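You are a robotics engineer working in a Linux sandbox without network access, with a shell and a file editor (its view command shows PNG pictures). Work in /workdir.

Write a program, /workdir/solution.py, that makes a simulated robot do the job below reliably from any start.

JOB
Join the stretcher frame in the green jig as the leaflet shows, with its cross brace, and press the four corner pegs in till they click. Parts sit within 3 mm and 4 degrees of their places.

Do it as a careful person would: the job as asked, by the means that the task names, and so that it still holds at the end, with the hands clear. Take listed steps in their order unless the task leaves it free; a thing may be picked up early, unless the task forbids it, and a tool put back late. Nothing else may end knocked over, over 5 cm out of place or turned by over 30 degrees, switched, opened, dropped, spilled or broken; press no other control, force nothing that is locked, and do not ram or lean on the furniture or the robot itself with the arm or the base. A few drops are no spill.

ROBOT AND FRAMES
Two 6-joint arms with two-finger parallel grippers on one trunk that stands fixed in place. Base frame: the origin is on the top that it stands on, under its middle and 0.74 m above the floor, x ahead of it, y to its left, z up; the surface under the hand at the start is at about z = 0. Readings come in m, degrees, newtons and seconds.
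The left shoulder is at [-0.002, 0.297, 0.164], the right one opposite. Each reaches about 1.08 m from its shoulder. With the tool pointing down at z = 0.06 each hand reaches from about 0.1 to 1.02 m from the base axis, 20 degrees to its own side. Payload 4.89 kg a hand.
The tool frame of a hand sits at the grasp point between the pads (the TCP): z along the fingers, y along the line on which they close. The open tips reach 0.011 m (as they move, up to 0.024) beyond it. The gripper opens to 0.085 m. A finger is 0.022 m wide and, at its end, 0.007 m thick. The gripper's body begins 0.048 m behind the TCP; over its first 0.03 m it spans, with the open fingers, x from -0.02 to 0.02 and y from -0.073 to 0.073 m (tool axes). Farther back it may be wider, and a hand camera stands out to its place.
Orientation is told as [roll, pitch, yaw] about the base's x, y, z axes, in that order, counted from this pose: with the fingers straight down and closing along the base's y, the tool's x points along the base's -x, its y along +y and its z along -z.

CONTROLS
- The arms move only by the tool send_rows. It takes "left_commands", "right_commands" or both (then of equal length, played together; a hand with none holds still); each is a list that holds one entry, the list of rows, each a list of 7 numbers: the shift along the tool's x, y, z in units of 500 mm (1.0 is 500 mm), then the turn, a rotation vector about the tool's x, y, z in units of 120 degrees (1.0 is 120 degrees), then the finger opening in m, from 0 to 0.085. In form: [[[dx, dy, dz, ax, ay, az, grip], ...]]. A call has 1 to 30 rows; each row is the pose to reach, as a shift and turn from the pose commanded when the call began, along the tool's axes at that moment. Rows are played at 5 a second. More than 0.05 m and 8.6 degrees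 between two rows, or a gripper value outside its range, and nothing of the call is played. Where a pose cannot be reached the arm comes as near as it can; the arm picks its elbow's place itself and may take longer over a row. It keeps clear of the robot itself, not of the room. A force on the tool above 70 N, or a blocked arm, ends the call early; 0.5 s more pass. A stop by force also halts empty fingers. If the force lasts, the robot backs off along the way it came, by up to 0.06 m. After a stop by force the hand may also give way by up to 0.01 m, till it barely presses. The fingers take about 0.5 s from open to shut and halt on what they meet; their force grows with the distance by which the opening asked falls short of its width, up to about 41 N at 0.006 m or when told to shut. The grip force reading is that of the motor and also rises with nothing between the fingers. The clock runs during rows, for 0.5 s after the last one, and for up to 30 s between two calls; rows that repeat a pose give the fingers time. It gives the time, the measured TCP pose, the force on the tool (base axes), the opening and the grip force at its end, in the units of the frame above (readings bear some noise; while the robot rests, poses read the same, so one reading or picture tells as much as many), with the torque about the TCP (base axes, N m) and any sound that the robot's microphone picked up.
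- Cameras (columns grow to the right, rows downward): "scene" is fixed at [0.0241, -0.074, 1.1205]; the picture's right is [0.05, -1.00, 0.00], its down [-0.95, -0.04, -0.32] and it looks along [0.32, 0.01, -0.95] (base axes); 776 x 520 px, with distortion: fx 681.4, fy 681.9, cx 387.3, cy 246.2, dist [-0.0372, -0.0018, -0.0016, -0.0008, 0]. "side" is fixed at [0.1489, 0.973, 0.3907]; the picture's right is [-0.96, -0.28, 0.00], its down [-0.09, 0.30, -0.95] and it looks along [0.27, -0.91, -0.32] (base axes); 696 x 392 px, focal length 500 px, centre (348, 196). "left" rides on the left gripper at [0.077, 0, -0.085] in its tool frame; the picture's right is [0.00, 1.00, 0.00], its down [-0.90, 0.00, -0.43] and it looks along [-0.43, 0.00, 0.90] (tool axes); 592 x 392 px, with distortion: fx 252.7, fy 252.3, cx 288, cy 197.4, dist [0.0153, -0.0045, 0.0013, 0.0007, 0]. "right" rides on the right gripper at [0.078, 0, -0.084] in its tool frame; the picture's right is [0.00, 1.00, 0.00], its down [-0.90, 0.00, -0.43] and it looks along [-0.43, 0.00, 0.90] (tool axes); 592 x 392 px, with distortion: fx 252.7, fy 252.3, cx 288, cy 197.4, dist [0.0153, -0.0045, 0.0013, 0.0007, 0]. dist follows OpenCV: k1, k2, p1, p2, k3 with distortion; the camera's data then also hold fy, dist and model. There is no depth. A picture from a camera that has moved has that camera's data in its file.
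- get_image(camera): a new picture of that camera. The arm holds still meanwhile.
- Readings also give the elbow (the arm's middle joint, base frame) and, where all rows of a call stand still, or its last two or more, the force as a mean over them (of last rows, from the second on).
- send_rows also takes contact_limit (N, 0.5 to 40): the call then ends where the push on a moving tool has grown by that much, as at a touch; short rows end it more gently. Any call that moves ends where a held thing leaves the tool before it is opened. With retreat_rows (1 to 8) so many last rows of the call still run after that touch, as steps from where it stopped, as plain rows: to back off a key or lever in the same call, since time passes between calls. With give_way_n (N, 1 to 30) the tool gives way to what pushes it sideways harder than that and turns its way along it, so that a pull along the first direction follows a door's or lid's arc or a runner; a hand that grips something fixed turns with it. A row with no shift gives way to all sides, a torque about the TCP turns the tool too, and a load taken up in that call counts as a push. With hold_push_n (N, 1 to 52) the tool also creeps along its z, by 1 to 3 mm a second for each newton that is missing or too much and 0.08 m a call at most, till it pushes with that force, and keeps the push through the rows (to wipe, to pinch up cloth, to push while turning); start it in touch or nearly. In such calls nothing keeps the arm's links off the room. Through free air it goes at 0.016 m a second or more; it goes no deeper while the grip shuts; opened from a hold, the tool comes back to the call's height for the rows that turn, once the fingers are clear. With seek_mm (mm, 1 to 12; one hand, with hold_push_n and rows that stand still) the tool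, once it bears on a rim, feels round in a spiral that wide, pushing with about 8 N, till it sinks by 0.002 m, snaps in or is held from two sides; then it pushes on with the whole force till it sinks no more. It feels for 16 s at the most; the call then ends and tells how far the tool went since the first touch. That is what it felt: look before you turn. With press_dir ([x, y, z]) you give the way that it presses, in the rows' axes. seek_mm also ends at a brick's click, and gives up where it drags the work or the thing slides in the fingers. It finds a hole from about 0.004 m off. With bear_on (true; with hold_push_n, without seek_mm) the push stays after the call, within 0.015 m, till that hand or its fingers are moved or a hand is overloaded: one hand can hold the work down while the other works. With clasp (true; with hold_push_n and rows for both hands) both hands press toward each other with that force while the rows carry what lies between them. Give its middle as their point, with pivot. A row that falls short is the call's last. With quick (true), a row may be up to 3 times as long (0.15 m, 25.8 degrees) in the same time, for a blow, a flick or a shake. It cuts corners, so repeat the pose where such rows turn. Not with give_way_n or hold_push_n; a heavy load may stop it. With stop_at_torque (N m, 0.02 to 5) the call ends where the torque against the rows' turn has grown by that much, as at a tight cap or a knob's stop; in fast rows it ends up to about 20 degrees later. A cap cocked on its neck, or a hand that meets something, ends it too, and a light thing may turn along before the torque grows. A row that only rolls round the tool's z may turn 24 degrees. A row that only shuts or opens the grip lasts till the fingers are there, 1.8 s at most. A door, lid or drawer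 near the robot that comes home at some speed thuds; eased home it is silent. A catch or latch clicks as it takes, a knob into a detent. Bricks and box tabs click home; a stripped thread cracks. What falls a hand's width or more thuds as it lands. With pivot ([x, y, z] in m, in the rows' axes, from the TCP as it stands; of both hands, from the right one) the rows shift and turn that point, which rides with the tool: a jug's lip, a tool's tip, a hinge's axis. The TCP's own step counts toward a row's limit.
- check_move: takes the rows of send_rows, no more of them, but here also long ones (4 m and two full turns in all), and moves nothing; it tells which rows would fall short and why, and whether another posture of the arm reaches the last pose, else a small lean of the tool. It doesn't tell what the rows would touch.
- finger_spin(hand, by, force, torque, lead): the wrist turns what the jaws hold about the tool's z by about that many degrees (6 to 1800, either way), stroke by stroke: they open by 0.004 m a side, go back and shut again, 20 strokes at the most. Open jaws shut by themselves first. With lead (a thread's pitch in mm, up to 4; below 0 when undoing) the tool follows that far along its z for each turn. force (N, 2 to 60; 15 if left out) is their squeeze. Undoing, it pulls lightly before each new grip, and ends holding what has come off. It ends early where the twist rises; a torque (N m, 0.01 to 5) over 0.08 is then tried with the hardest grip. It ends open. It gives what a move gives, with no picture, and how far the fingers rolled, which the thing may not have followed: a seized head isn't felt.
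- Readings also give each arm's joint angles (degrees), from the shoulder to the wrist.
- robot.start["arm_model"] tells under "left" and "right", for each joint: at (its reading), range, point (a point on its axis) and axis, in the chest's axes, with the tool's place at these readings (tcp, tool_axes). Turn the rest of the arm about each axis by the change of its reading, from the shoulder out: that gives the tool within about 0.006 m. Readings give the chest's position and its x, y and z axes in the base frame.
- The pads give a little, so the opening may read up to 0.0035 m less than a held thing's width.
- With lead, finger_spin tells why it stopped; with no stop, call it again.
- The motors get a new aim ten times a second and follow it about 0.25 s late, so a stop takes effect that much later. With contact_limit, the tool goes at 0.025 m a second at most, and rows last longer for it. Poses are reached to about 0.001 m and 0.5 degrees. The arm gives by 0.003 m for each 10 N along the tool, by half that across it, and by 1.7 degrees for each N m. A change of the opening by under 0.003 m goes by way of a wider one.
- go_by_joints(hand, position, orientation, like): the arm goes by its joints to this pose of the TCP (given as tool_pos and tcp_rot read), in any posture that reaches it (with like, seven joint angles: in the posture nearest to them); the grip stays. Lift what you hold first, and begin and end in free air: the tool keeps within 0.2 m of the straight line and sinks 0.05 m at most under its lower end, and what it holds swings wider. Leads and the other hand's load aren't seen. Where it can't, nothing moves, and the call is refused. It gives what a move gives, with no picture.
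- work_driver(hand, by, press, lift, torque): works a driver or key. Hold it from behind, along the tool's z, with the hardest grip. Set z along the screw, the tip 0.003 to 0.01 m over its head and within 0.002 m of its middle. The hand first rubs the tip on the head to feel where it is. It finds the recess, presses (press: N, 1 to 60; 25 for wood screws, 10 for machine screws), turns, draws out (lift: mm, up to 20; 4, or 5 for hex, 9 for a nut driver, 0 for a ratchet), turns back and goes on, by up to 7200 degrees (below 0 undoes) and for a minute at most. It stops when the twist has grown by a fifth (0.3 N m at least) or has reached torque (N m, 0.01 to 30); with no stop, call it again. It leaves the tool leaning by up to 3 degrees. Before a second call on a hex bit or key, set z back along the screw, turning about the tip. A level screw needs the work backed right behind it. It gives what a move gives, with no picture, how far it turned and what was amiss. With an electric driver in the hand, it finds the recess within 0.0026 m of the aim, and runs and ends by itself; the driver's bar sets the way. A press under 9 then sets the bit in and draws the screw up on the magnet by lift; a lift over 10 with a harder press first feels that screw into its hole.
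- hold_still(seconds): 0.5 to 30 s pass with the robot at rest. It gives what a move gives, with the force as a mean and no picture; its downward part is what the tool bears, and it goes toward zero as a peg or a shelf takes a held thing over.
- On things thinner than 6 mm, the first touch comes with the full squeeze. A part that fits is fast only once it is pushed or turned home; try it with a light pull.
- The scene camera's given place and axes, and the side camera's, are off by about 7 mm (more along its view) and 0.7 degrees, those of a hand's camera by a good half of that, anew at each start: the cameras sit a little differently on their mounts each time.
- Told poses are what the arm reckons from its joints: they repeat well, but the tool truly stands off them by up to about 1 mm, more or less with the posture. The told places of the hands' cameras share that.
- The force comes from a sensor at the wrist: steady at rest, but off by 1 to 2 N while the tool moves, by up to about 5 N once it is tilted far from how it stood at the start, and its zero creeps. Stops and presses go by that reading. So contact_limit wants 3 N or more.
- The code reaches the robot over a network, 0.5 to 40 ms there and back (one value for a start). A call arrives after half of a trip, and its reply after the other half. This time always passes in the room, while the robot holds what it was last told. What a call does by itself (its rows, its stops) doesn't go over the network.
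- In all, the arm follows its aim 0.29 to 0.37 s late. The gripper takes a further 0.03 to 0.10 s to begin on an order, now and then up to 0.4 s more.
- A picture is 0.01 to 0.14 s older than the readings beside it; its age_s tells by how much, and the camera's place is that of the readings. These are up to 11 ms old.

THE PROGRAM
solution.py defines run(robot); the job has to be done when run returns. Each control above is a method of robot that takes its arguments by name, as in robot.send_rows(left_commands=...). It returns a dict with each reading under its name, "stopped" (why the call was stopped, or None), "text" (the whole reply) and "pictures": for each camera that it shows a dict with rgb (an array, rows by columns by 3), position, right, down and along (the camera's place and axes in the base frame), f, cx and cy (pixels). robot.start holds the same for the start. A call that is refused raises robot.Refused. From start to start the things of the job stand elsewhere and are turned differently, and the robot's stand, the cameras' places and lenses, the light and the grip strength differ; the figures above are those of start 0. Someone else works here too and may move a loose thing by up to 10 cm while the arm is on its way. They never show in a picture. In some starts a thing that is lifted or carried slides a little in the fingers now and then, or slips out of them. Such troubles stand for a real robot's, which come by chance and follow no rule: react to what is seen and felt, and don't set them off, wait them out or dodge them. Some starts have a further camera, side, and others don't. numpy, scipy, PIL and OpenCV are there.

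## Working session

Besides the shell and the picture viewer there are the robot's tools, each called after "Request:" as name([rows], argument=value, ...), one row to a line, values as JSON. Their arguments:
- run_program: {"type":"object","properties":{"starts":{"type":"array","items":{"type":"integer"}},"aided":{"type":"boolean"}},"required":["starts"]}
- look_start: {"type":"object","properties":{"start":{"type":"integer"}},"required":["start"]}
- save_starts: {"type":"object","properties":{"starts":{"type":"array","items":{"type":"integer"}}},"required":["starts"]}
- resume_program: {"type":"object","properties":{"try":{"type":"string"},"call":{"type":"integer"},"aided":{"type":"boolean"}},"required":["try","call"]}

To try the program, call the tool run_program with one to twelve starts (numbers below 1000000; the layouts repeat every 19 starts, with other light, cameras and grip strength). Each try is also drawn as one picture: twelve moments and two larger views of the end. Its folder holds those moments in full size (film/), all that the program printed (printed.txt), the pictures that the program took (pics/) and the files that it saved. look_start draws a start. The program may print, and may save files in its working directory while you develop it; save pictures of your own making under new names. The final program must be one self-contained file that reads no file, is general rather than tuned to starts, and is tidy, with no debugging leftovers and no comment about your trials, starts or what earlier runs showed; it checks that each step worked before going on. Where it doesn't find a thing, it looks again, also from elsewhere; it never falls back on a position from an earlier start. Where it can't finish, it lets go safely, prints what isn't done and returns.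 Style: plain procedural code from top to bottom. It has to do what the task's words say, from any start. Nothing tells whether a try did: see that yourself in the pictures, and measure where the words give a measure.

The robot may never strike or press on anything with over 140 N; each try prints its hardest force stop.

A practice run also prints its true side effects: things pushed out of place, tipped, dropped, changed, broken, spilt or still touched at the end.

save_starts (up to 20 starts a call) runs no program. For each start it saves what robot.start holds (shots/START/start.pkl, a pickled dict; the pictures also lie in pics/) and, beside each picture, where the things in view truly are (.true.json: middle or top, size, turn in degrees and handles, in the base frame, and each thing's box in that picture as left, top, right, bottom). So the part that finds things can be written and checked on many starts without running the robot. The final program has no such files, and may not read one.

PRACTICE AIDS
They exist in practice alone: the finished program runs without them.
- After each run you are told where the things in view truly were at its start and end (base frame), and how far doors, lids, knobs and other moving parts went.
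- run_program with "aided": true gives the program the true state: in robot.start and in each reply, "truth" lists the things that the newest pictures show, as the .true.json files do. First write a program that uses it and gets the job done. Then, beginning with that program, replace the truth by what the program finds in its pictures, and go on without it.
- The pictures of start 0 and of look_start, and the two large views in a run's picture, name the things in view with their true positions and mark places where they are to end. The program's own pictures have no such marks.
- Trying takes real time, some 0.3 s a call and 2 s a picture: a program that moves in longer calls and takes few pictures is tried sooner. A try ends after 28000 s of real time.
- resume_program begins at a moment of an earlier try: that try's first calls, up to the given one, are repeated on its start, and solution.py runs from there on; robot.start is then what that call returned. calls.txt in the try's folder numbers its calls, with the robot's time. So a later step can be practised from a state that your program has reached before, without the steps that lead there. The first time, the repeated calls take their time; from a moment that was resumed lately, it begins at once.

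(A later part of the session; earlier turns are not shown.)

```bash
cd /workdir && cat src/p1_shapes.py src/p2_arms.py
```

```text
"""Joins the stretcher frame in its jig: long bars, cross brace, short bars, corner pegs.

Lengths are in metres and angles in degrees. A pose is a 4 x 4 matrix in the base frame,
unless it is said to be relative to something else. Parts are found by fitting the edges of
their shapes to the hand cameras' pictures.
"""
from itertools import product
from types import SimpleNamespace as Record

import cv2
import numpy as np
from scipy.spatial.transform import Rotation

HANDS = ("left", "right")
OTHER = {"left": "right", "right": "left"}


class Setback(Exception):
    """A step did not work out. It can be tried again after a new look."""


class NoWay(Setback):
    """An arm has no clear way to where it should go, and has not moved."""


# ---------------------------------------------------------------- poses

def pose(position=(0, 0, 0), rotation=np.eye(3)):
    matrix = np.eye(4)
    matrix[:3, :3], matrix[:3, 3] = rotation, position
    return matrix


def shift(x=0.0, y=0.0, z=0.0):
    return pose((x, y, z))


def turn(axis, degrees):
    i, j = {"x": (1, 2), "y": (2, 0), "z": (0, 1)}[axis]
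    matrix = np.eye(4)
    matrix[i, i] = matrix[j, j] = np.cos(np.radians(degrees))
    matrix[j, i] = np.sin(np.radians(degrees))
    matrix[i, j] = -matrix[j, i]
    return matrix


def from_twist(twist):
    return pose(twist[:3], Rotation.from_rotvec(twist[3:]).as_matrix())


def to_twist(matrix):
    return np.concatenate([matrix[:3, 3], Rotation.from_matrix(matrix[:3, :3]).as_rotvec()])


def inverse(matrix):
    return np.linalg.inv(matrix)


def apply(matrix, points):
    """The points moved by a pose, or by each of a stack of poses."""
    moved = np.asarray(points, float) @ np.swapaxes(matrix[..., :3, :3], -1, -2)
    return moved + (matrix[:3, 3] if matrix.ndim == 2 else matrix[..., None, :3, 3])


def dot(first, second):
    return np.einsum("...i,...i->...", first, second)


def length(vectors):
    return np.sqrt(dot(vectors, vectors))


def unit(vectors):
    return vectors / (length(vectors)[..., None] + 1e-12)


def heading(matrix):
    return np.degrees(np.arctan2(matrix[1, 0], matrix[0, 0]))


def apart(first, second):
    """Distance and angle between two poses."""
    twist = to_twist(inverse(first) @ second)
    return length(twist[:3]), np.degrees(length(twist[3:]))


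DOWN = turn("y", 180)


# ---------------------------------------------------------------- shapes
# A shape has boxes that fill it and edge samples: point, tangent, the normals of both faces, tone.

def box(x, y, z):
    """A box from its three ranges; a single number is a half width."""
    return np.transpose([sorted(r) if np.ndim(r) else (-r, r) for r in (x, y, z)])


def line_samples(start, end, face_a, face_b, spacing):
    start, end = np.array(start, float), np.array(end, float)
    count = max(1, round(length(end - start) / spacing))
    return [(start + (end - start) * (k + 0.6) / (count + 0.2), unit(end - start), face_a, face_b)
            for k in range(count)]


def prism_samples(profile, sides, spacing):
    """The convex edges of a counterclockwise (x, z) profile that is drawn out along y."""
    corners = np.array([(x, 0, z) for x, z in profile], float)
    runs = unit(np.roll(corners, -1, axis=0) - corners)
    faces = np.cross((0, 1, 0), runs)
    samples = []
    for k, corner in enumerate(corners):
        following = corners[(k + 1) % len(corners)]
        for y, outward in zip(sides, (-1, 1)):
            samples += line_samples(corner + (0, y, 0), following + (0, y, 0),
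                                    faces[k], (0, outward, 0), spacing)
        if runs[k - 1] @ faces[k] > 0:
            samples += line_samples(corner + (0, sides[0], 0), corner + (0, sides[1], 0),
                                    faces[k - 1], faces[k], spacing * 0.6)
    return samples


def box_samples(corners, spacing):
    (x0, y0, z0), (x1, y1, z1) = corners
    return prism_samples([(x0, z0), (x1, z0), (x1, z1), (x0, z1)], (y0, y1), spacing)


def radial(degrees):
    return np.array([np.cos(np.radians(degrees)), np.sin(np.radians(degrees)), 0.0])


def hole_samples(x, z, radius, up):
    return [((x, 0, z) + radius * radial(a), radial(a + 90), (0, 0, up), (0, 0, up))
            for a in range(0, 360, 45)]


def cylinder_samples(radius, low, high):
    samples = []
    for a in range(0, 360, 20):
        for z, up in ((low, -1), (high, 1)):
            samples.append((radius * radial(a) + (0, 0, z), radial(a + 90), radial(a), (0, 0, up)))
        samples += line_samples(radius * radial(a) + (0, 0, low), radius * radial(a) + (0, 0, high),
                                radial(a - 10), radial(a + 10), 0.003)
    return samples


def cylinder_boxes(radius, low, high):
    return [box(*(radius * radial(a)[:2]), (low, high)) for a in (20, 45, 70)]


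def surface_points(boxes, spacing):
    """Points that cover the faces of the boxes."""
    points = []
    for low, high in boxes:
        ticks = [np.linspace(a, b, int((b - a) / spacing) + 2) for a, b in zip(low, high)]
        grid = np.stack(np.meshgrid(*ticks), axis=-1).reshape(-1, 3)
        points.append(grid[(np.isclose(grid, low) | np.isclose(grid, high)).any(axis=1)])
    return np.concatenate(points)


def outline(samples, tone):
    """The samples, to be used only on the outline: that mix of red, green and blue is higher inside."""
    return [(*sample, tone) for sample in samples]


def make_shape(name, boxes, samples):
    boxes = np.array(boxes)
    bounds = np.array([boxes[:, 0].min(axis=0), boxes[:, 1].max(axis=0)])
    samples = np.array([(*sample, (0, 0, 0))[:5] for sample in samples], float)
    return Record(name=name, boxes=boxes, bounds=bounds, samples=samples, surface=surface_points(boxes, 0.008))


def bar_shape(name, half_length, half_width, lap_side, notch=0.0, hole=0.0):
    """A bar along x whose ends are cut to half its thickness on the side lap_side (+1: top)."""
    shoulder, h = half_length - LAP, BAR_HEIGHT / 2
    steps = [(half_length, 0), (shoulder, 0), (shoulder, h)]
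    if notch:
        steps += [(notch, h), (notch, 0)]
    profile = [(half_length, -h)] + steps + [(-x, z) for x, z in steps[::-1]] + [(-half_length, -h)]
    profile = [(x, z * lap_side) for x, z in profile[::lap_side]]
    samples = prism_samples(profile, (-half_width, half_width), 0.011)
    boxes = [box(half_length, half_width, (-h * lap_side, 0))]
    for end in (-1, 1):
        inner = notch if notch else -shoulder
        boxes.append(box((end * inner, end * shoulder), half_width, h))
        if hole:
            samples += hole_samples(end * (half_length - half_width), 0, hole, lap_side)
            samples += hole_samples(end * (half_length - half_width), -h * lap_side, hole, -lap_side)
    return make_shape(name, boxes, samples)


BAR_HEIGHT, LAP = 0.018, 0.0325
CORNER_X, CORNER_Y = 0.111, 0.0855
LONG_BAR = bar_shape("long bar", 0.127, 0.016, 1, notch=0.0117, hole=0.0042)
SHORT_BAR = bar_shape("short bar", 0.1015, 0.016, -1, hole=0.0045)
BRACE = bar_shape("cross brace", 0.1015, 0.011, -1)

# The peg's origin is under its head, and its z points from the shaft to the head.
HEAD_RADIUS, HEAD_HEIGHT, SHAFT_RADIUS, SHAFT_LENGTH = 0.008, 0.011, 0.004, 0.016
PEG = make_shape("peg", cylinder_boxes(0.0079, 0, HEAD_HEIGHT) + cylinder_boxes(0.0036, -SHAFT_LENGTH, 0),
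                 outline(cylinder_samples(0.0079, 0, 0.0106) + cylinder_samples(0.0036, -0.015, 0), (1, -1.8, 0)))

# The origins of jig and board are in the middle of their top faces.
BOARD_HEIGHT, PLATE_HEIGHT, BLOCK_HEIGHT = 0.014, 0.020, 0.0075
PLATE = box(0.1492, 0.1244, (-PLATE_HEIGHT, 0))
BLOCKS = [box((sx * x0, sx * x1), (sy * y0, sy * y1), (0, BLOCK_HEIGHT))
          for sx, sy in product((-1, 1), repeat=2)
          for x0, x1, y0, y1 in ((0.0681, 0.0901, 0.1021, 0.1151), (0.0681, 0.0901, 0.0564, 0.0689),
                                 (0.1278, 0.1406, 0.0739, 0.0971))]
JIG = make_shape("jig", [PLATE] + BLOCKS, outline(box_samples(PLATE, 0.02), (-1, 1, 0))
                 + outline([s for block in BLOCKS for s in box_samples(block, 0.01)], (1, -1.5, 0)))
SLAB, RACK = box(0.155, 0.4, (-BOARD_HEIGHT, 0)), box(0.1015, (-0.3747, -0.3487), (0, 0.018))
BOARD = make_shape("board", [SLAB, RACK], outline(box_samples(SLAB, 0.02), (-1, 0, 1)) + box_samples(RACK, 0.02))

# The leaflet's origin is in the middle of its lower edge, and its z runs up the leaning sheet.
SHEET, LEAFLET_LEAN = box((0, 0.003), 0.21, (0, 0.3)), 30.0
LEAFLET = make_shape("leaflet", [SHEET], outline(box_samples(SHEET, 0.02), (0, 0, 1)))


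WIDE_OPEN = 0.085


def fingertip_reach(opening):
    """How far the fingertips stand beyond the TCP; they swing on links as they open."""
    return 0.024 - 0.0572 + np.sqrt(0.0572 ** 2 - (opening / 2 - 0.006) ** 2)


def gripper_boxes(opening):
    """The fingers, their links and the gripper's body, in the tool's frame."""
    half, tip = opening / 2, fingertip_reach(opening)
    boxes = [box(0.021, 0.04, (-0.08, -0.048))]
    for side in (-1, 1):
        boxes += [box(0.011, (side * half, side * (half + 0.0075)), (tip - 0.038, tip)),
                  box(0.011, (side * half, side * (half + 0.016)), (tip - 0.040, tip - 0.016)),
                  box(0.02, (side * half * 0.6, side * (half + 0.030)), (tip - 0.06, tip - 0.036)),
                  box(0.02, (side * 0.01, side * (0.062 + half * 0.26)), (-0.09, tip - 0.055))]
    return np.array(boxes)


WRIST_AND_CAMERA = np.array([box(0.038, 0.038, (-0.16, -0.095)), box((0.03, 0.102), 0.022, (-0.122, -0.078))])


def box_distance(points, boxes):
    """Signed distance from each point to the nearest box."""
    nearest, columns = np.inf, np.moveaxis(points, -1, 0).copy()
    for low, high in boxes:
        beyond = np.array([np.maximum(a - column, column - b) for column, a, b in zip(columns, low, high)])
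        outside = np.sqrt(np.sum(np.maximum(beyond, 0) ** 2, axis=0))
        nearest = np.minimum(nearest, outside + np.minimum(beyond.max(axis=0), 0))
    return nearest


def rays_hit(points, target, boxes, behind=False):
    """Whether a box lies between each point and the target or, with behind, anywhere on that line."""
    starts, rays = points.T[:, None].copy(), (target - points).T[:, None].copy() + 1e-12
    first = (boxes[:, 0].T[..., None] + 0.0002 - starts) / rays
    second = (boxes[:, 1].T[..., None] - 0.0002 - starts) / rays
    enter, leave = np.minimum(first, second).max(axis=0), np.maximum(first, second).min(axis=0)
    return ((enter < leave) & (enter < 1) & (behind | (leave > 0))).any(axis=0)


def thing(shape, place):
    return Record(shape=shape, pose=place, tries=0)


def known_things(world, leave_out=None):
    """Everything that is known to lie on the table."""
    things = [world.board, world.jig, *world.joined, *world.loose]
    return [item for item in things if item is not leave_out]


def distance_to_things(points, things):
    """Distance from each point to the nearest of the things or to the table."""
    nearest = points[..., 2].copy()
    for item in things:
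        local = apply(inverse(item.pose), points)
        near = box_distance(local, item.shape.bounds[None]) < nearest
        nearest[near] = np.minimum(nearest[near], box_distance(local[near], item.shape.boxes))
    return nearest


# ---------------------------------------------------------------- the arms
# A posture is six joint angles: pan, shoulder, elbow and three of the wrist. The right arm is
# the mirror image of the left one.

ARM_BASE = np.array([0.06, 0.42, 0.1638])
UPPER_ARM, FOREARM, WRIST_OFFSET, WRIST_LINK, TOOL_LENGTH = 0.425, 0.392, 0.134, 0.1, 0.242
JOINT_LOW = np.array([-165, -90, 12, -62, 22, -170])
JOINT_HIGH = np.array([165, 105, 156, 268, 158, 170])
MIRROR = {"left": np.eye(4), "right": np.diag([1.0, -1.0, 1.0, 1.0])}
UP = np.array([0.0, 0.0, 1.0])
RESTING = np.array([-8.0, -12.0, 104.0, 92.0, 90.0, 0.0])
FOLDED = np.array([98.0, 2.0, 22.0, 24.0, 90.0, 0.0])
TRAVEL_HEIGHT = 0.068


def pan_axes(pan):
    """The level directions in which the arm reaches and in which its shoulder stands out."""
    sine, cosine, zero = np.sin(pan), np.cos(pan), np.zeros_like(pan)
    return np.stack([cosine, -sine, zero], axis=-1), np.stack([-sine, -cosine, zero], axis=-1)


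def arm_links(hand, postures):
    """For each posture: the tool's pose, and the links as (start, end, radius)."""
    pan, shoulder, elbow, bend, twist, roll = np.radians(np.atleast_2d(postures)).T[:, :, None]
    out, side = pan_axes(pan[:, 0])
    lean = shoulder + elbow - bend
    base = np.broadcast_to(ARM_BASE, out.shape)
    knee = base + UPPER_ARM * (np.sin(shoulder) * out + np.cos(shoulder) * UP)
    wrist = knee + FOREARM * (np.sin(shoulder + elbow) * out + np.cos(shoulder + elbow) * UP)
    link = np.cos(lean) * out - np.sin(lean) * UP
    z = np.cos(twist) * side - np.sin(twist) * (np.cos(lean) * UP + np.sin(lean) * out)
    x = np.sin(roll) * np.cross(z, link) - np.cos(roll) * link
    bend_point = wrist + WRIST_OFFSET * side
    twist_point = bend_point + WRIST_LINK * link
    tool = np.tile(np.eye(4), (len(out), 1, 1))
    tool[:, :3] = np.stack([x, np.cross(z, x), z, twist_point + TOOL_LENGTH * z], axis=-1)
    links = [(base - 0.13 * UP, base + 0.02 * UP, 0.07), (base, base + 0.145 * side, 0.062),
             (base + 0.138 * side, knee + 0.138 * side, 0.052),
             (knee + 0.015 * side, knee + 0.145 * side, 0.062),
             (knee + 0.007 * side, wrist + 0.007 * side, 0.046), (wrist - 0.008 * side, bend_point, 0.047),
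             (bend_point - 0.015 * link, twist_point, 0.045),
             (twist_point - 0.015 * z, twist_point + 0.15 * z, 0.042)]
    flip = np.diag(MIRROR[hand])[:3]
    return MIRROR[hand] @ tool @ MIRROR[hand], [(a * flip, b * flip, radius) for a, b, radius in links]


def postures_for(hand, tools):
    """The elbow-up posture for each pose of the tool; NaN where there is none within the limits."""
    tools = MIRROR[hand] @ np.reshape(tools, (-1, 4, 4)) @ MIRROR[hand]
    x, z = tools[:, :3, 0], tools[:, :3, 2]
    reach = tools[:, :3, 3] - TOOL_LENGTH * z - ARM_BASE
    with np.errstate(invalid="ignore"):
        pan = np.arctan2(-reach[:, 1], reach[:, 0]) - np.arcsin(WRIST_OFFSET / length(reach[:, :2]))
        out, side = pan_axes(pan)
        lean = np.arctan2(-dot(z, out), -z[:, 2])
        link = np.cos(lean)[:, None] * out - np.sin(lean)[:, None] * UP
        wrist = reach - WRIST_LINK * link
        far, high = dot(wrist, out), wrist[:, 2]
        elbow = np.arccos((far ** 2 + high ** 2 - UPPER_ARM ** 2 - FOREARM ** 2) / (2 * UPPER_ARM * FOREARM))
        shoulder = np.arctan2(far, high) - np.arctan2(FOREARM * np.sin(elbow), UPPER_ARM + FOREARM * np.cos(elbow))
        twist = np.arccos(dot(z, side))
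        roll = np.arctan2(np.sum(x * np.cross(z, link), axis=1), -dot(x, link))
    return np.degrees(np.stack([pan, shoulder, elbow, shoulder + elbow - lean, twist, roll], axis=1))


def arm_spheres(hand, postures, opening):
    """Spheres that cover the arm and its gripper: centres, radii and the number of each one's link."""
    tools, links = arm_links(hand, postures)
    centres, radii, numbers = [], [], []
    for number, (start, end, radius) in enumerate(links):
        count = int(length(end[0] - start[0]) / 0.045) + 2
        centres.append(start[:, None] + (end - start)[:, None] * np.linspace(0, 1, count)[:, None])
        radii += [radius] * count
        numbers += [number] * count
    half, tip = opening / 2, fingertip_reach(opening)
    gripper = [(0, 0, -0.068, 0.028), (0.045, 0, -0.11, 0.022), (0.083, 0, -0.098, 0.024)]
    for side in (-1, 1):
        gripper += [(0, side * (half + 0.004), tip - 0.010, 0.013), (0, side * (half + 0.008), tip - 0.03, 0.016),
                    (0, side * (half * 0.6 + 0.026), -0.05, 0.025)]
    centres.append(apply(tools, np.array(gripper)[:, :3]))
    radii += [sphere[3] for sphere in gripper]
    numbers += [len(links)] * len(gripper)
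    return np.concatenate(centres, axis=1), np.array(radii), np.array(numbers)


def sphere_gaps(centres, radii, other_centres, other_radii):
    squares = (dot(centres, centres)[..., :, None] + dot(other_centres, other_centres)[..., None, :]
               - 2 * centres @ np.swapaxes(other_centres, -1, -2))
    return (np.sqrt(np.maximum(squares, 0)) - radii[:, None] - other_radii).min(axis=(-1, -2))


def distance_to_room(world, points):
    """Distance from each point to the walls, the leaflet and the post between the arms."""
    walls = np.minimum(points[..., 1] - world.right_wall, world.far_wall - points[..., 0])
    leaflet = box_distance(apply(inverse(world.leaflet.pose), points), (SHEET + [(0, 0, 0), (0.2, 0, 0)])[None])
    foot = box_distance(points, box((-0.13, 0.07), 0.045, (0, 0.12))[None])
    pole = box_distance(apply(turn("y", 15), points), box((-0.07, 0.04), 0.03, (0, 1.2))[None])
    return np.minimum(np.minimum(walls, leaflet), np.minimum(foot, pole - np.clip(points[..., 2] * 0.1, 0, 0.035)))


def load_spheres(load, tools):
    """Spheres round a part whose pose is given in the tool's frame."""
    along = np.linspace(-1, 1, 9) * (load.shape.bounds[1, 0] - 0.008) if load.shape is not PEG else [0]
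    return apply(tools @ load.pose, [(x, 0, 0) for x in along]), np.full(len(along), 0.018)


def spare_room(world, hand, postures, other_posture=None, load=None, meeting=False):
    """For each posture, by how much the arm stays clear of the room and the robot beyond the margins.

    The things on the table are left to finger_room, and so is the other gripper when the hands meet.
    """
    postures, other, load = np.atleast_2d(postures), OTHER[hand], load or world.held[hand]
    valid = ~np.isnan(postures).any(axis=1)
    postures = np.where(valid[:, None], postures, RESTING)
    other_posture = posture(world, other) if other_posture is None else other_posture
    centres, radii, numbers = arm_spheres(hand, postures, 0.06)
    others, other_radii, other_numbers = arm_spheres(other, other_posture, 0.06)

    def links(first, last):
        chosen = (numbers >= first) & (numbers <= last)
        return centres[:, chosen], radii[chosen]

    other_arm = (others[:, other_numbers < 8], other_radii[other_numbers < 8]) if meeting else (others, other_radii)
    gaps = [(distance_to_room(world, links(2, 8)[0]) - links(2, 8)[1]).min(axis=1) - world.room_margin,
            (links(2, 7)[0][..., 2] - links(2, 7)[1]).min(axis=1) - 0.03,
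            sphere_gaps(*links(6, 8), *links(0, 2)) - 0.02,
            sphere_gaps(*links(8, 8), *links(4, 4)) - 0.02,
            sphere_gaps(*links(0, 7), others, other_radii) - 0.035,
            sphere_gaps(*links(8, 8), *other_arm) - 0.02,
            np.minimum(postures - JOINT_LOW, JOINT_HIGH - postures).min(axis=1) * 0.004]
    if load:
        spheres = load_spheres(load, arm_links(hand, postures)[0])
        gaps += [(distance_to_room(world, spheres[0]) - spheres[1]).min(axis=1),
                 sphere_gaps(*spheres, *links(0, 4)) - 0.005, sphere_gaps(*spheres, *other_arm) - 0.005]
    if world.held[other] and not meeting:
        gaps.append(sphere_gaps(centres, radii, *load_spheres(world.held[other], arm_links(other, other_posture)[0])) - 0.01)
    return np.where(valid, np.min(gaps, axis=0), -1.0)


def travel_room(world, hand, postures, other_posture=None):
    """Like spare_room, with the whole arm and its load kept above the things on the table."""
    centres, radii, numbers = arm_spheres(hand, postures, finger_gap(world, hand))
    low = (centres[:, numbers >= 2, 2] - radii[numbers >= 2]).min(axis=1)
    if world.held[hand]:
        low = np.minimum(low, load_spheres(world.held[hand], arm_links(hand, postures)[0])[0][..., 2].min(axis=1) - 0.016)
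    return np.minimum(spare_room(world, hand, postures, other_posture), low - TRAVEL_HEIGHT)


# ---------------------------------------------------------------- moving

def tool_pose(world, hand):
    rotation = Rotation.from_euler("xyz", world.readings[hand + "_tcp_rot"], degrees=True).as_matrix()
    return pose(world.readings[hand + "_tool_pos"], rotation) @ DOWN


def posture(world, hand):
    return postures_for(hand, tool_pose(world, hand))[0]


def finger_gap(world, hand):
    return world.readings[hand + "_finger_gap"]


def as_rows(world, hand, start, tools):
    """The command that leads through the poses. Its turns run on past half a turn without a jump."""
    rows, turned = [], np.zeros(3)
    for tool in tools:
        moved, short_way = np.split(to_twist(inverse(start) @ tool), 2)
        turned = min(short_way, short_way - 2 * np.pi * unit(short_way), key=lambda way: length(way - turned))
        rows.append([*(moved / 0.5).tolist(), *(np.degrees(turned) / 120).tolist(), world.opening[hand]])
    return {hand + "_commands": [rows]}


def play(world, hand, tools, **options):
    """Moves the tool through the poses and lets it settle. Tells whether it was stopped."""
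    start, tools = tool_pose(world, hand), list(tools) + [tools[-1]] * 2
    while tools:
        count = len(tools) if len(tools) <= 20 else 18
        world.readings = world.robot.send_rows(**as_rows(world, hand, start, tools[:count]), **options)
        world.heard += str(world.readings.get("heard", ""))
        start, tools = tools[count - 1], tools[count:]
        if "out of reach" in world.readings["text"]:
            raise Setback("the %s arm fell short" % hand)
        if world.readings["stopped"]:
            return True
    return False


def robot_agrees(world, hand, tools):
    """Whether the robot's own check finds that the tool can pass through the poses."""
    some = [tools[k] for k in np.unique(np.linspace(0, len(tools) - 1, 28).round().astype(int))]
    try:
        reply = world.robot.check_move(**as_rows(world, hand, tool_pose(world, hand), some))
    except world.robot.Refused:
        return True
    return "would fall short" not in reply["text"]


def poses_between(start, goal, step=0.044):
    distance, angle = apart(start, goal)
    count = int(max(distance / step, angle / 7.7)) + 1
    twist = to_twist(inverse(start) @ goal)
    return [start @ from_twist(twist * k / count) for k in range(1, count + 1)]


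def move_straight(world, hand, goal, step=0.04, **options):
    return play(world, hand, poses_between(tool_pose(world, hand), goal, step), **options)


def move_exactly(world, hand, goal):
    """A short straight move, corrected till the readings agree with the goal."""
    for _ in range(3):
        distance, angle = apart(tool_pose(world, hand), goal)
        if distance < 0.00025 and angle < 0.12:
            break
        if move_straight(world, hand, goal, step=0.02):
            raise Setback("a short move was stopped")


def set_opening(world, hand, opening):
    world.opening[hand] = float(opening)
    play(world, hand, [tool_pose(world, hand)])


def postures_along(waypoints):
    legs = [np.linspace(a, b, int(np.abs(b - a).max() / 2.5) + 2)[1:] for a, b in zip(waypoints, waypoints[1:])]
    return np.concatenate([waypoints[:1]] + legs)


def possible_routes(world, hand, start, goal):
    """The straight way between two postures, then ever wider detours."""
    yield np.array([start, goal])
    generator = np.random.default_rng(0)
    for spread, stops in ((6, 1), (15, 1), (15, 2), (30, 1), (30, 2), (45, 2), (45, 3)):
        detours = generator.normal(0, spread, (80, stops + 2, 6)) * (1, 0.6, 1, 1, 0.4, 0.4)
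        detours[:, :, 3] += detours[:, :, 1] + detours[:, :, 2] - 0.6 * detours[:, :, 3]
        detours[:, [0, -1]] = 0
        group = np.linspace(start, goal, stops + 2) + detours
        clear = (travel_room(world, hand, group[:, 1:-1].reshape(-1, 6)) > 0).reshape(len(group), -1).all(axis=1)
        yield from sorted(group[clear], key=lambda route: length(np.diff(route, axis=0)).sum())[:25]


def find_route(world, hand, goal):
    """Postures that lead to the goal posture clear of everything, or None."""
    start, refusals = posture(world, hand), 0
    at_ends = travel_room(world, hand, np.array([start, goal])) - 0.002
    for route in possible_routes(world, hand, start, goal):
        postures = postures_along(route)
        from_ends = np.abs(postures[:, None] - route[[0, -1]]).max(axis=2)
        needed = np.minimum(at_ends + from_ends * 0.0002, 0.012 * refusals - 0.002).min(axis=1)
        if refusals < 3 and (travel_room(world, hand, postures) >= needed).all():
            if robot_agrees(world, hand, arm_links(hand, postures)[0]):
                return postures
            refusals += 1
    return None


def follow_route(world, hand, postures):
    tools = arm_links(hand, postures)[0]
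    kept = [tool_pose(world, hand)]
    for here, ahead in zip(tools, tools[1:]):
        distance, angle = apart(kept[-1], ahead)
        if distance > 0.043 or angle > 7.6:
            kept += poses_between(kept[-1], here)
    if play(world, hand, kept[1:] + poses_between(kept[-1], tools[-1])):
        raise Setback("the %s arm was stopped: %s" % (hand, world.readings["stopped"]))
    if apart(tool_pose(world, hand), tools[-1])[0] > 0.002:
        move_straight(world, hand, tools[-1])


def go_to_posture(world, hand, goal):
    route = find_route(world, hand, goal)
    if route is None:
        raise NoWay("there is no clear way for the %s arm" % hand)
    follow_route(world, hand, route)


def travel(world, hand, tool, then=()):
    """Takes the tool to a pose, after moving the other arm aside if it is in the way there or then."""
    postures = postures_for(hand, [tool, *then])
    choices = [(aside, spare_room(world, hand, postures, aside).min()) for aside in (None, RESTING, FOLDED)]
    enough = max(min(max(room for _, room in choices) - 0.001, 0.008), -0.01)
    for aside in [aside for aside, room in choices if room >= enough]:
        if aside is not None:
            go_to_posture(world, OTHER[hand], aside)
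        route = find_route(world, hand, postures[0])
        if route is not None and (not len(then) or robot_agrees(world, hand, [tool, *then])):
            return follow_route(world, hand, route)
    raise NoWay("there is no clear way for the %s arm" % hand)
```

```bash
cd /workdir && cat src/p3_pictures.py src/p4_room.py
```

```text
# ---------------------------------------------------------------- pictures

def camera_pose(view):
    return view.pose @ view.mount.pose


def to_pixels(view, local):
    """The pixels of points that are given in the camera's frame."""
    depth = np.maximum(local[..., 2], 0.001)
    x, y = local[..., 0] / depth, local[..., 1] / depth
    k1, k2, p1, p2 = view.distortion
    square = np.minimum(x * x + y * y, 3)
    gain = 1 + square * (k1 + square * k2) + 2 * (p1 * np.clip(y, -2, 2) + p2 * np.clip(x, -2, 2))
    return np.stack([x * gain + p2 * square, y * gain + p1 * square], axis=-1) * view.focal + view.centre


def project(view, points):
    return to_pixels(view, apply(inverse(camera_pose(view)), points))


def read_at(image, pixels):
    """The image's values at the pixels; zero outside it."""
    flat = np.clip(pixels, -9, 9000).astype(np.float32).reshape(-1, pixels.shape[-2], 2)
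    return cv2.remap(image, flat, None, cv2.INTER_LINEAR).reshape(pixels.shape[:-1] + image.shape[2:])


def spheres_in_sight(eyes, points, centres, radii):
    """Whether a sphere lies between the eye and each point."""
    rays, offsets = points - eyes[..., None, :], centres - eyes[..., None, :]
    along = unit(rays) @ np.swapaxes(offsets, -1, -2)
    across = dot(offsets, offsets)[..., None, :] - along ** 2
    return ((across < radii ** 2) & (along > 0) & (along < length(rays)[..., None])).any(axis=-1)


def free_pixels(world, view):
    """1 where the robot does not hide the room from the camera."""
    rows, columns = view.rgb.shape[:2]
    grid = np.stack(np.meshgrid(np.arange(1.0, columns + 1, 3), np.arange(1.0, rows + 1, 3)), axis=-1)
    flat = cv2.undistortPoints(((grid - view.centre) / view.focal).reshape(-1, 1, 2), np.eye(3), view.distortion)
    far = np.insert(flat[:, 0], 2, 1.0, axis=1) * 2
    hidden = np.zeros(len(far), bool)
    for hand in HANDS:
        centres, radii, numbers = arm_spheres(hand, posture(world, hand), finger_gap(world, hand))
        if hand == view.camera or world.held[hand]:
            centres, radii = centres[:, numbers < 6], radii[numbers < 6]
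        if hand == view.camera:
            hidden |= rays_hit(apply(view.mount.pose, far), view.mount.pose[:3, 3], gripper_boxes(finger_gap(world, hand)))
        hidden |= spheres_in_sight(camera_pose(view)[:3, 3], apply(camera_pose(view), far), centres[0], radii + 0.006)
    hidden = cv2.resize(hidden.reshape(grid.shape[:2]).astype(np.float32), None, fx=3, fy=3)[:rows, :columns]
    return cv2.erode((hidden < 0.5).astype(np.float32), np.ones((5, 5)), borderValue=0)


def make_view(world, camera, picture):
    carrier = tool_pose(world, camera) if camera in HANDS else np.eye(4)
    if camera not in world.mounts:
        axes = Rotation.from_matrix(np.transpose([picture[key] for key in ("right", "down", "along")]))
        world.mounts[camera] = Record(pose=inverse(carrier) @ pose(picture["position"], axes.as_matrix()))
    view = Record(camera=camera, pose=carrier, mount=world.mounts[camera], edges=None,
                  rgb=cv2.GaussianBlur(np.asarray(picture["rgb"], np.float32), (0, 0), 0.8),
                  focal=np.array([picture["f"], picture.get("fy", picture["f"])]),
                  centre=np.array([picture["cx"], picture["cy"]]),
                  distortion=np.array(picture.get("dist", [0.0] * 4)[:4], float))
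    view.free = free_pixels(world, view)
    return view


def take_view(world, camera):
    return make_view(world, camera, world.robot.get_image(camera=camera)["pictures"][camera])


# ---------------------------------------------------------------- fitting shapes to edges

FIXED = 1e-7
ON_ITS_FACE = np.array([0.02, 0.02, FIXED, FIXED, FIXED, 0.1])
ANY_WAY = np.array([0.01, 0.01, 0.01, 0.2, 0.2, 0.2])


def facing_samples(samples, eyes):
    """Which edge samples can be seen from each eye, as far as the faces that meet there tell."""
    sight = unit(eyes[..., None, :] - samples[:, 0])
    first, second = dot(sight, samples[:, 2]), dot(sight, samples[:, 3])
    return np.where(samples[:, 4].any(axis=1), first * second < 0, np.maximum(first, second) > 0.2)


def visible_samples(view, item, others):
    samples, eye = item.shape.samples, camera_pose(view)[:3, 3]
    local_eye = apply(inverse(item.pose), eye)
    samples = samples[facing_samples(samples, local_eye)]
    samples = samples[~rays_hit(samples[:, 0], local_eye, item.shape.boxes, behind=item.shape is PEG)]
    points = apply(item.pose, samples[:, 0])
    hidden = np.zeros(len(points), bool)
    for other in others:
        if other is not item:
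            back = inverse(other.pose)
            hidden |= rays_hit(apply(back, points + 0.002 * unit(eye - points)), apply(back, eye), other.shape.boxes)
    samples, points = samples[~hidden], points[~hidden]
    return samples[read_at(view.free, project(view, points)) > 0.9] if len(samples) else samples


def match_edges(view, item, others, reach):
    """Looks, up to reach pixels to either side, for the edge that belongs to each visible sample."""
    samples = visible_samples(view, item, others)
    if not len(samples):
        return None
    pixels, ahead, outside = (project(view, apply(item.pose, samples[:, 0] + 0.0005 * step))
                              for step in (0, samples[:, 1], samples[:, 2] + samples[:, 3]))
    tangents = unit(ahead - pixels)
    normals = tangents[:, ::-1] * (1, -1)
    normals *= np.where(dot(normals, outside - pixels) < 0, -1, 1)[:, None]
    steps = np.arange(-reach - 1.5, reach + 1.6, 0.5)
    lines = pixels[:, None] + steps[:, None] * normals[:, None]
    colours = np.mean([read_at(view.rgb, lines + side * tangents[:, None]) for side in (-1, 0, 1)], axis=0)
    falls, steps, tones = colours[:, :-4] - colours[:, 4:], steps[2:-2], samples[:, None, 4]
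    strength = np.where(tones.any(axis=-1), dot(falls, tones), length(falls) / np.sqrt(3))
    strength *= (read_at(view.free, lines[:, 2:-2]) > 0.5) / (colours.mean(axis=(1, 2))[:, None] + 25)
    before, middle, after = strength[:, :-2], strength[:, 1:-1], strength[:, 2:]
    peaks = np.where((middle >= before) & (middle > after), np.maximum(middle, 0), 0)
    best = np.arange(len(peaks)), (np.sqrt(peaks) * np.exp(-(steps[1:-1] / reach) ** 2)).argmax(axis=1)
    bend = np.minimum(before[best] + after[best] - 2 * middle[best], -1e-9)
    offsets = steps[1:-1][best[1]] + np.clip(0.25 * (before[best] - after[best]) / bend, -0.25, 0.25)
    return Record(view=view, item=item, points=samples[:, 0], normals=normals, offsets=offsets,
                  targets=pixels + offsets[:, None] * normals, trust=np.clip((peaks[best] - 0.015) / 0.05, 0, 1))


def all_matches(views, items, others, reach):
    matches = [match_edges(view, item, others, reach) for view in views for item in items]
    return [match for match in matches if match]


def edge_errors(matches):
    return np.concatenate([dot(project(m.view, apply(m.item.pose, m.points)) - m.targets, m.normals)
                           for m in matches])


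def adjust(views, items, others, unknowns, reaches):
    """Changes the unknown poses till the items' edges lie on those in the views.

    Each unknown is a list of records whose poses move as one, and the likely size of their
    error along the first one's axes.
    """
    starts = [(group[0].pose, [inverse(group[0].pose) @ record.pose for record in group]) for group, _ in unknowns]
    spreads = np.concatenate([spread for _, spread in unknowns])
    free, change = np.flatnonzero(spreads > FIXED), np.zeros(len(spreads))

    def errors_after(trial):
        for (group, _), (start, offsets), twist in zip(unknowns, starts, trial.reshape(-1, 6)):
            for record, offset in zip(group, offsets):
                record.pose = start @ from_twist(twist) @ offset
        return edge_errors(matches)

    for reach in reaches:
        matches = all_matches(views, items, others, reach)
        if not matches:
            return
        trust = np.concatenate([match.trust for match in matches])
        errors = errors_after(change)
        slopes = np.transpose([errors_after(change + nudge) - errors for nudge in 1e-6 * np.eye(len(change))[free]]) * 1e6
        step, noise = np.zeros(len(free)), reach / 4
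        for _ in range(4):
            weighted = slopes.T * trust / (noise ** 2 + (errors + slopes @ step) ** 2) / 2
            step = -np.linalg.solve(weighted @ slopes + np.diag(spreads[free] ** -2),
                                    weighted @ errors + change[free] / spreads[free] ** 2)
        change[free] += step
        errors_after(change)


def agreement(views, item, others):
    """The share of the item's visible edge samples that lie on edges in the views, and their number."""
    matches = all_matches(views, [item], others, 2)
    hits = np.concatenate([m.trust * np.exp(-(m.offsets / 1.3) ** 4) for m in matches] + [[]])
    return hits.sum() / max(len(hits), 1), len(hits)


def refit(views, item, others, spread=ANY_WAY, reaches=(6, 4, 3, 2, 2)):
    adjust(views, [item], others, [([item], spread)], reaches)
    return agreement(views, item, others)


# ---------------------------------------------------------------- the room, the jig and the cameras

MOUNT_SPREAD = np.array([0.005, 0.005, 0.005, 0.008, 0.008, 0.008])
POSE_SPREAD = np.array([0.0004, 0.0004, 0.0004, 0.001, 0.001, 0.001])
MAP_STEP = 0.005
MAP = np.stack(np.meshgrid(np.arange(-0.15, 0.95, MAP_STEP), np.arange(-0.9, 0.9, MAP_STEP), [0.0]), axis=-1)[:, :, 0]


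def colour_map(views, height, more, less, limit):
    """Seen from above: up to 1 where one colour outweighs another by the limit, down to -1 where not."""
    total, count = 0, 0
    for view in views:
        pixels = project(view, MAP + (0, 0, height))
        colours, seen = np.log(read_at(view.rgb, pixels) + 10), read_at(view.free, pixels)
        total += seen * np.clip((colours[..., more] - colours[..., less] - limit) * 12, -1, 1)
        count += seen
    return total / np.maximum(count, 1)


def best_rectangle(evidence, half_sizes, rim, headings, allowed=True):
    """The pose of the rectangle with the most evidence in it and the least in the rim round it."""
    ticks = np.arange(-90, 91) * MAP_STEP
    offsets = np.stack(np.meshgrid(ticks, ticks, [0.0]), axis=-1)[:, :, 0]
    best = -np.inf, None
    for angle in headings:
        local = np.abs(apply(turn("z", -angle), offsets))[..., :2]
        kernel = 2.0 * (local < half_sizes).all(axis=-1) - (local < np.add(half_sizes, rim)).all(axis=-1)
        sums = np.where(allowed, cv2.filter2D(evidence.astype(float), -1, kernel, borderType=cv2.BORDER_CONSTANT), -np.inf)
        if sums.max() > best[0]:
            best = sums.max(), pose(MAP.reshape(-1, 3)[sums.argmax()]) @ turn("z", angle)
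    return best[1]


def find_jig(views):
    height = BOARD_HEIGHT + PLATE_HEIGHT
    green = colour_map(views, height, 1, 0, 0.1)
    return thing(JIG, shift(z=height) @ best_rectangle(green, PLATE[1, :2], 0.02, range(0, 180, 3)))


def find_room(world, views):
    """Finds the board under the jig, the leaflet behind it and the walls at the table's edges."""
    wood = colour_map(views, 0.005, 0, 2, 0.48)
    grey = cv2.morphologyEx(-wood, cv2.MORPH_CLOSE, np.ones((9, 9)))
    near_jig = length(MAP - world.jig.pose[:3, 3]) < 0.25
    slab = best_rectangle(grey, SLAB[1, :2], 0.03, range(-12, 13, 2), near_jig)
    world.board = thing(BOARD, shift(z=BOARD_HEIGHT) @ slab)
    refit(views, world.board, [world.jig], ON_ITS_FACE, (8, 5, 3, 2))

    ahead, aside, _ = apply(inverse(world.board.pose), MAP).transpose(2, 0, 1)
    behind = ahead - SLAB[1, 0]
    strip = best_rectangle(np.where(behind > 0.005, -wood, 0) * np.exp(-5 * behind), (0.02, SHEET[1, 1]), (0, 0.06),
                           [heading(world.board.pose)], (behind > 0.03) & (behind < 0.12) & (np.abs(aside) < 0.3))
    world.leaflet = thing(LEAFLET, strip @ shift(x=-0.02) @ turn("y", LEAFLET_LEAN))
    refit(views, world.leaflet, [world.board, world.jig], np.array([0.005, 0.01, 0.005, 0.01, 0.01, 0.02]))

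    beside_leaflet = np.abs(MAP[..., 1] - strip[1, 3]) > SHEET[1, 1] + 0.07
    to_the_right = np.where((aside < -SLAB[1, 1]) & (np.abs(ahead) < 0.3), wood, 0).sum(axis=1)
    to_the_back = np.where((behind > 0) & (np.abs(aside) < 0.55) & beside_leaflet, wood, 0).sum(axis=0)
    world.right_wall = MAP[::-1, 0, 1][np.cumsum(to_the_right[::-1]).argmax()] - 0.025
    world.far_wall = MAP[0, :, 0][np.cumsum(to_the_back).argmax()] + 0.01


VIEW_TURNS = np.array([turn("z", yaw) @ turn("y", pitch) @ turn("x", roll) @ DOWN for yaw, pitch, roll in
                       product(range(0, 360, 15), (-30, -15, 0, 15, 30, 45), (-25, 0, 25))])


def viewpoints(world, hand, points, distance, earlier):
    """Poses of the tool from which its camera sees the points, each with its worth."""
    mount = world.mounts[hand].pose
    aim = apply(mount, distance * unit(np.array([0, -0.27, 1])))
    tools = pose(points.mean(axis=0)) @ VIEW_TURNS @ pose(-aim)
    postures = postures_for(hand, tools)
    tools, postures = (each[~np.isnan(postures).any(axis=1)] for each in (tools, postures))
    if not len(tools):
        return []
    cameras = tools @ mount
    x, y, z = apply(inverse(cameras), points).transpose(2, 0, 1)
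    centres, radii, numbers = arm_spheres(hand, postures, WIDE_OPEN)
    seen = (np.abs(x) < 1.05 * z) & (y > -0.7 * z) & (y < 0.1 * z)
    seen &= ~spheres_in_sight(cameras[:, :3, 3], points, centres[:, numbers < 6], radii[numbers < 6])
    sight = unit(cameras[:, None, :3, 3] - points)
    gain, turned = np.ones(seen.shape), np.ones(len(tools))
    for view in earlier:
        change = length(sight - unit(camera_pose(view)[:3, 3] - points))
        gain = np.minimum(gain, np.where(read_at(view.free, project(view, points)) > 0.5, change, 1).clip(max=1))
        turned = np.minimum(turned, length(cameras[:, :3, 0] - camera_pose(view)[:3, 0]) / 1.4)
    gain = np.minimum(gain, 0.6) + 0.4 * (gain == 1)
    effort = np.abs(postures - posture(world, hand)) @ (1, 1, 1, 0.5, 0.5, 0.2)
    worth = (seen * gain * np.minimum(sight[..., 2] + 0.15, 1)).mean(axis=1) + 0.15 * turned - 0.0005 * effort
    worth -= 0.25 * (travel_room(world, hand, postures, RESTING) < 0.004)
    usable = (travel_room(world, hand, postures, FOLDED) > 0.004) & (tools[:, 0, 3] > 0.08)
    return [(value, hand, tool) for value, tool in zip(worth[usable], tools[usable])]


def look_at(world, points, distance, earlier=(), hands=HANDS):
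    """A picture that shows many of the points, and from another side than the earlier ones."""
    options = [(value - 0.3 * extra, hand, tool) for hand in hands if not world.held[hand] for extra in (0, 0.07, 0.15)
               for value, _, tool in viewpoints(world, hand, points, distance + extra, earlier)]
    for _, hand, tool in sorted(options, key=lambda option: -option[0])[:60:4]:
        try:
            travel(world, hand, tool)
        except NoWay:
            continue
        if world.opening[hand] < WIDE_OPEN:
            set_opening(world, hand, WIDE_OPEN)
        return take_view(world, hand)
    raise Setback("no camera gets a view of that place")


def patch(centre, half_x, half_y):
    """A grid of points round the origin of a pose."""
    return apply(centre, [(x, y, 0) for x in np.linspace(-half_x, half_x, 6) for y in np.linspace(-half_y, half_y, 6)])


def calibrate(world, hand):
    """Finds how the hand's camera sits on its mount, from pictures of the jig."""
    told, views = world.mounts[hand].pose, []
    for distance in (0.3, 0.2, 0.24, 0.16, 0.2, 0.28, 0.18, 0.24):
        views.append(look_at(world, patch(world.jig.pose, 0.14, 0.115), distance, views, [hand]))
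        if agreement(views[-1:], world.jig, [])[0] < 0.3 and len(views) in (1, 5):
            views, world.jig = views[-1:], find_jig(views[-1:])
        world.mounts[hand].pose = told
        adjust(views, [world.jig], [], [([world.jig], ON_ITS_FACE), ([world.mounts[hand]], MOUNT_SPREAD)],
               (20, 14, 9, 6, 4, 3, 2, 2))
        if len(views) >= 4 and min(agreement([view], world.jig, [])[0] for view in views) > 0.55:
            return views
    raise Setback("the %s camera does not show the jig clearly" % hand)


def learn_the_room(world):
    """Finds the fixed things roughly, calibrates the cameras, and finds them again more exactly."""
    first = {camera: make_view(world, camera, picture) for camera, picture in world.readings["pictures"].items()}
    world.jig, world.room_margin = find_jig([first["scene"]]), 0.035
    find_room(world, [first["scene"]])
    views = calibrate(world, "left") + calibrate(world, "right")
    overview, mount = [first["scene"], take_view(world, "scene")], world.mounts["scene"]
    mount.pose = world.jig.pose @ inverse(nearest_turn(find_jig(overview).pose, world.jig.pose)) @ mount.pose
    adjust(overview, [world.jig], [], [([mount], MOUNT_SPREAD * 2)], (6, 4, 3, 2))
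    find_room(world, overview)
    world.room_margin = 0.015
    return views + overview[1:]


def refine_cameras(world, views):
    """Fits mounts, jig and board to all the views, allowing for the arms' small errors of pose."""
    unknowns = [([item], ON_ITS_FACE) for item in (world.jig, world.board)]
    unknowns += [([world.mounts[camera]], MOUNT_SPREAD) for camera in (*HANDS, "scene")]
    unknowns += [([view], POSE_SPREAD) for view in views if view.camera in HANDS]
    adjust(views, [world.jig, world.board], [world.jig] + world.loose, unknowns, (6, 3, 2))


def nearest_turn(place, like):
    """The pose, or the same turned half round, whichever is more like the other."""
    return place if place[:3, 0] @ like[:3, 0] > 0 else place @ turn("z", 180)
```

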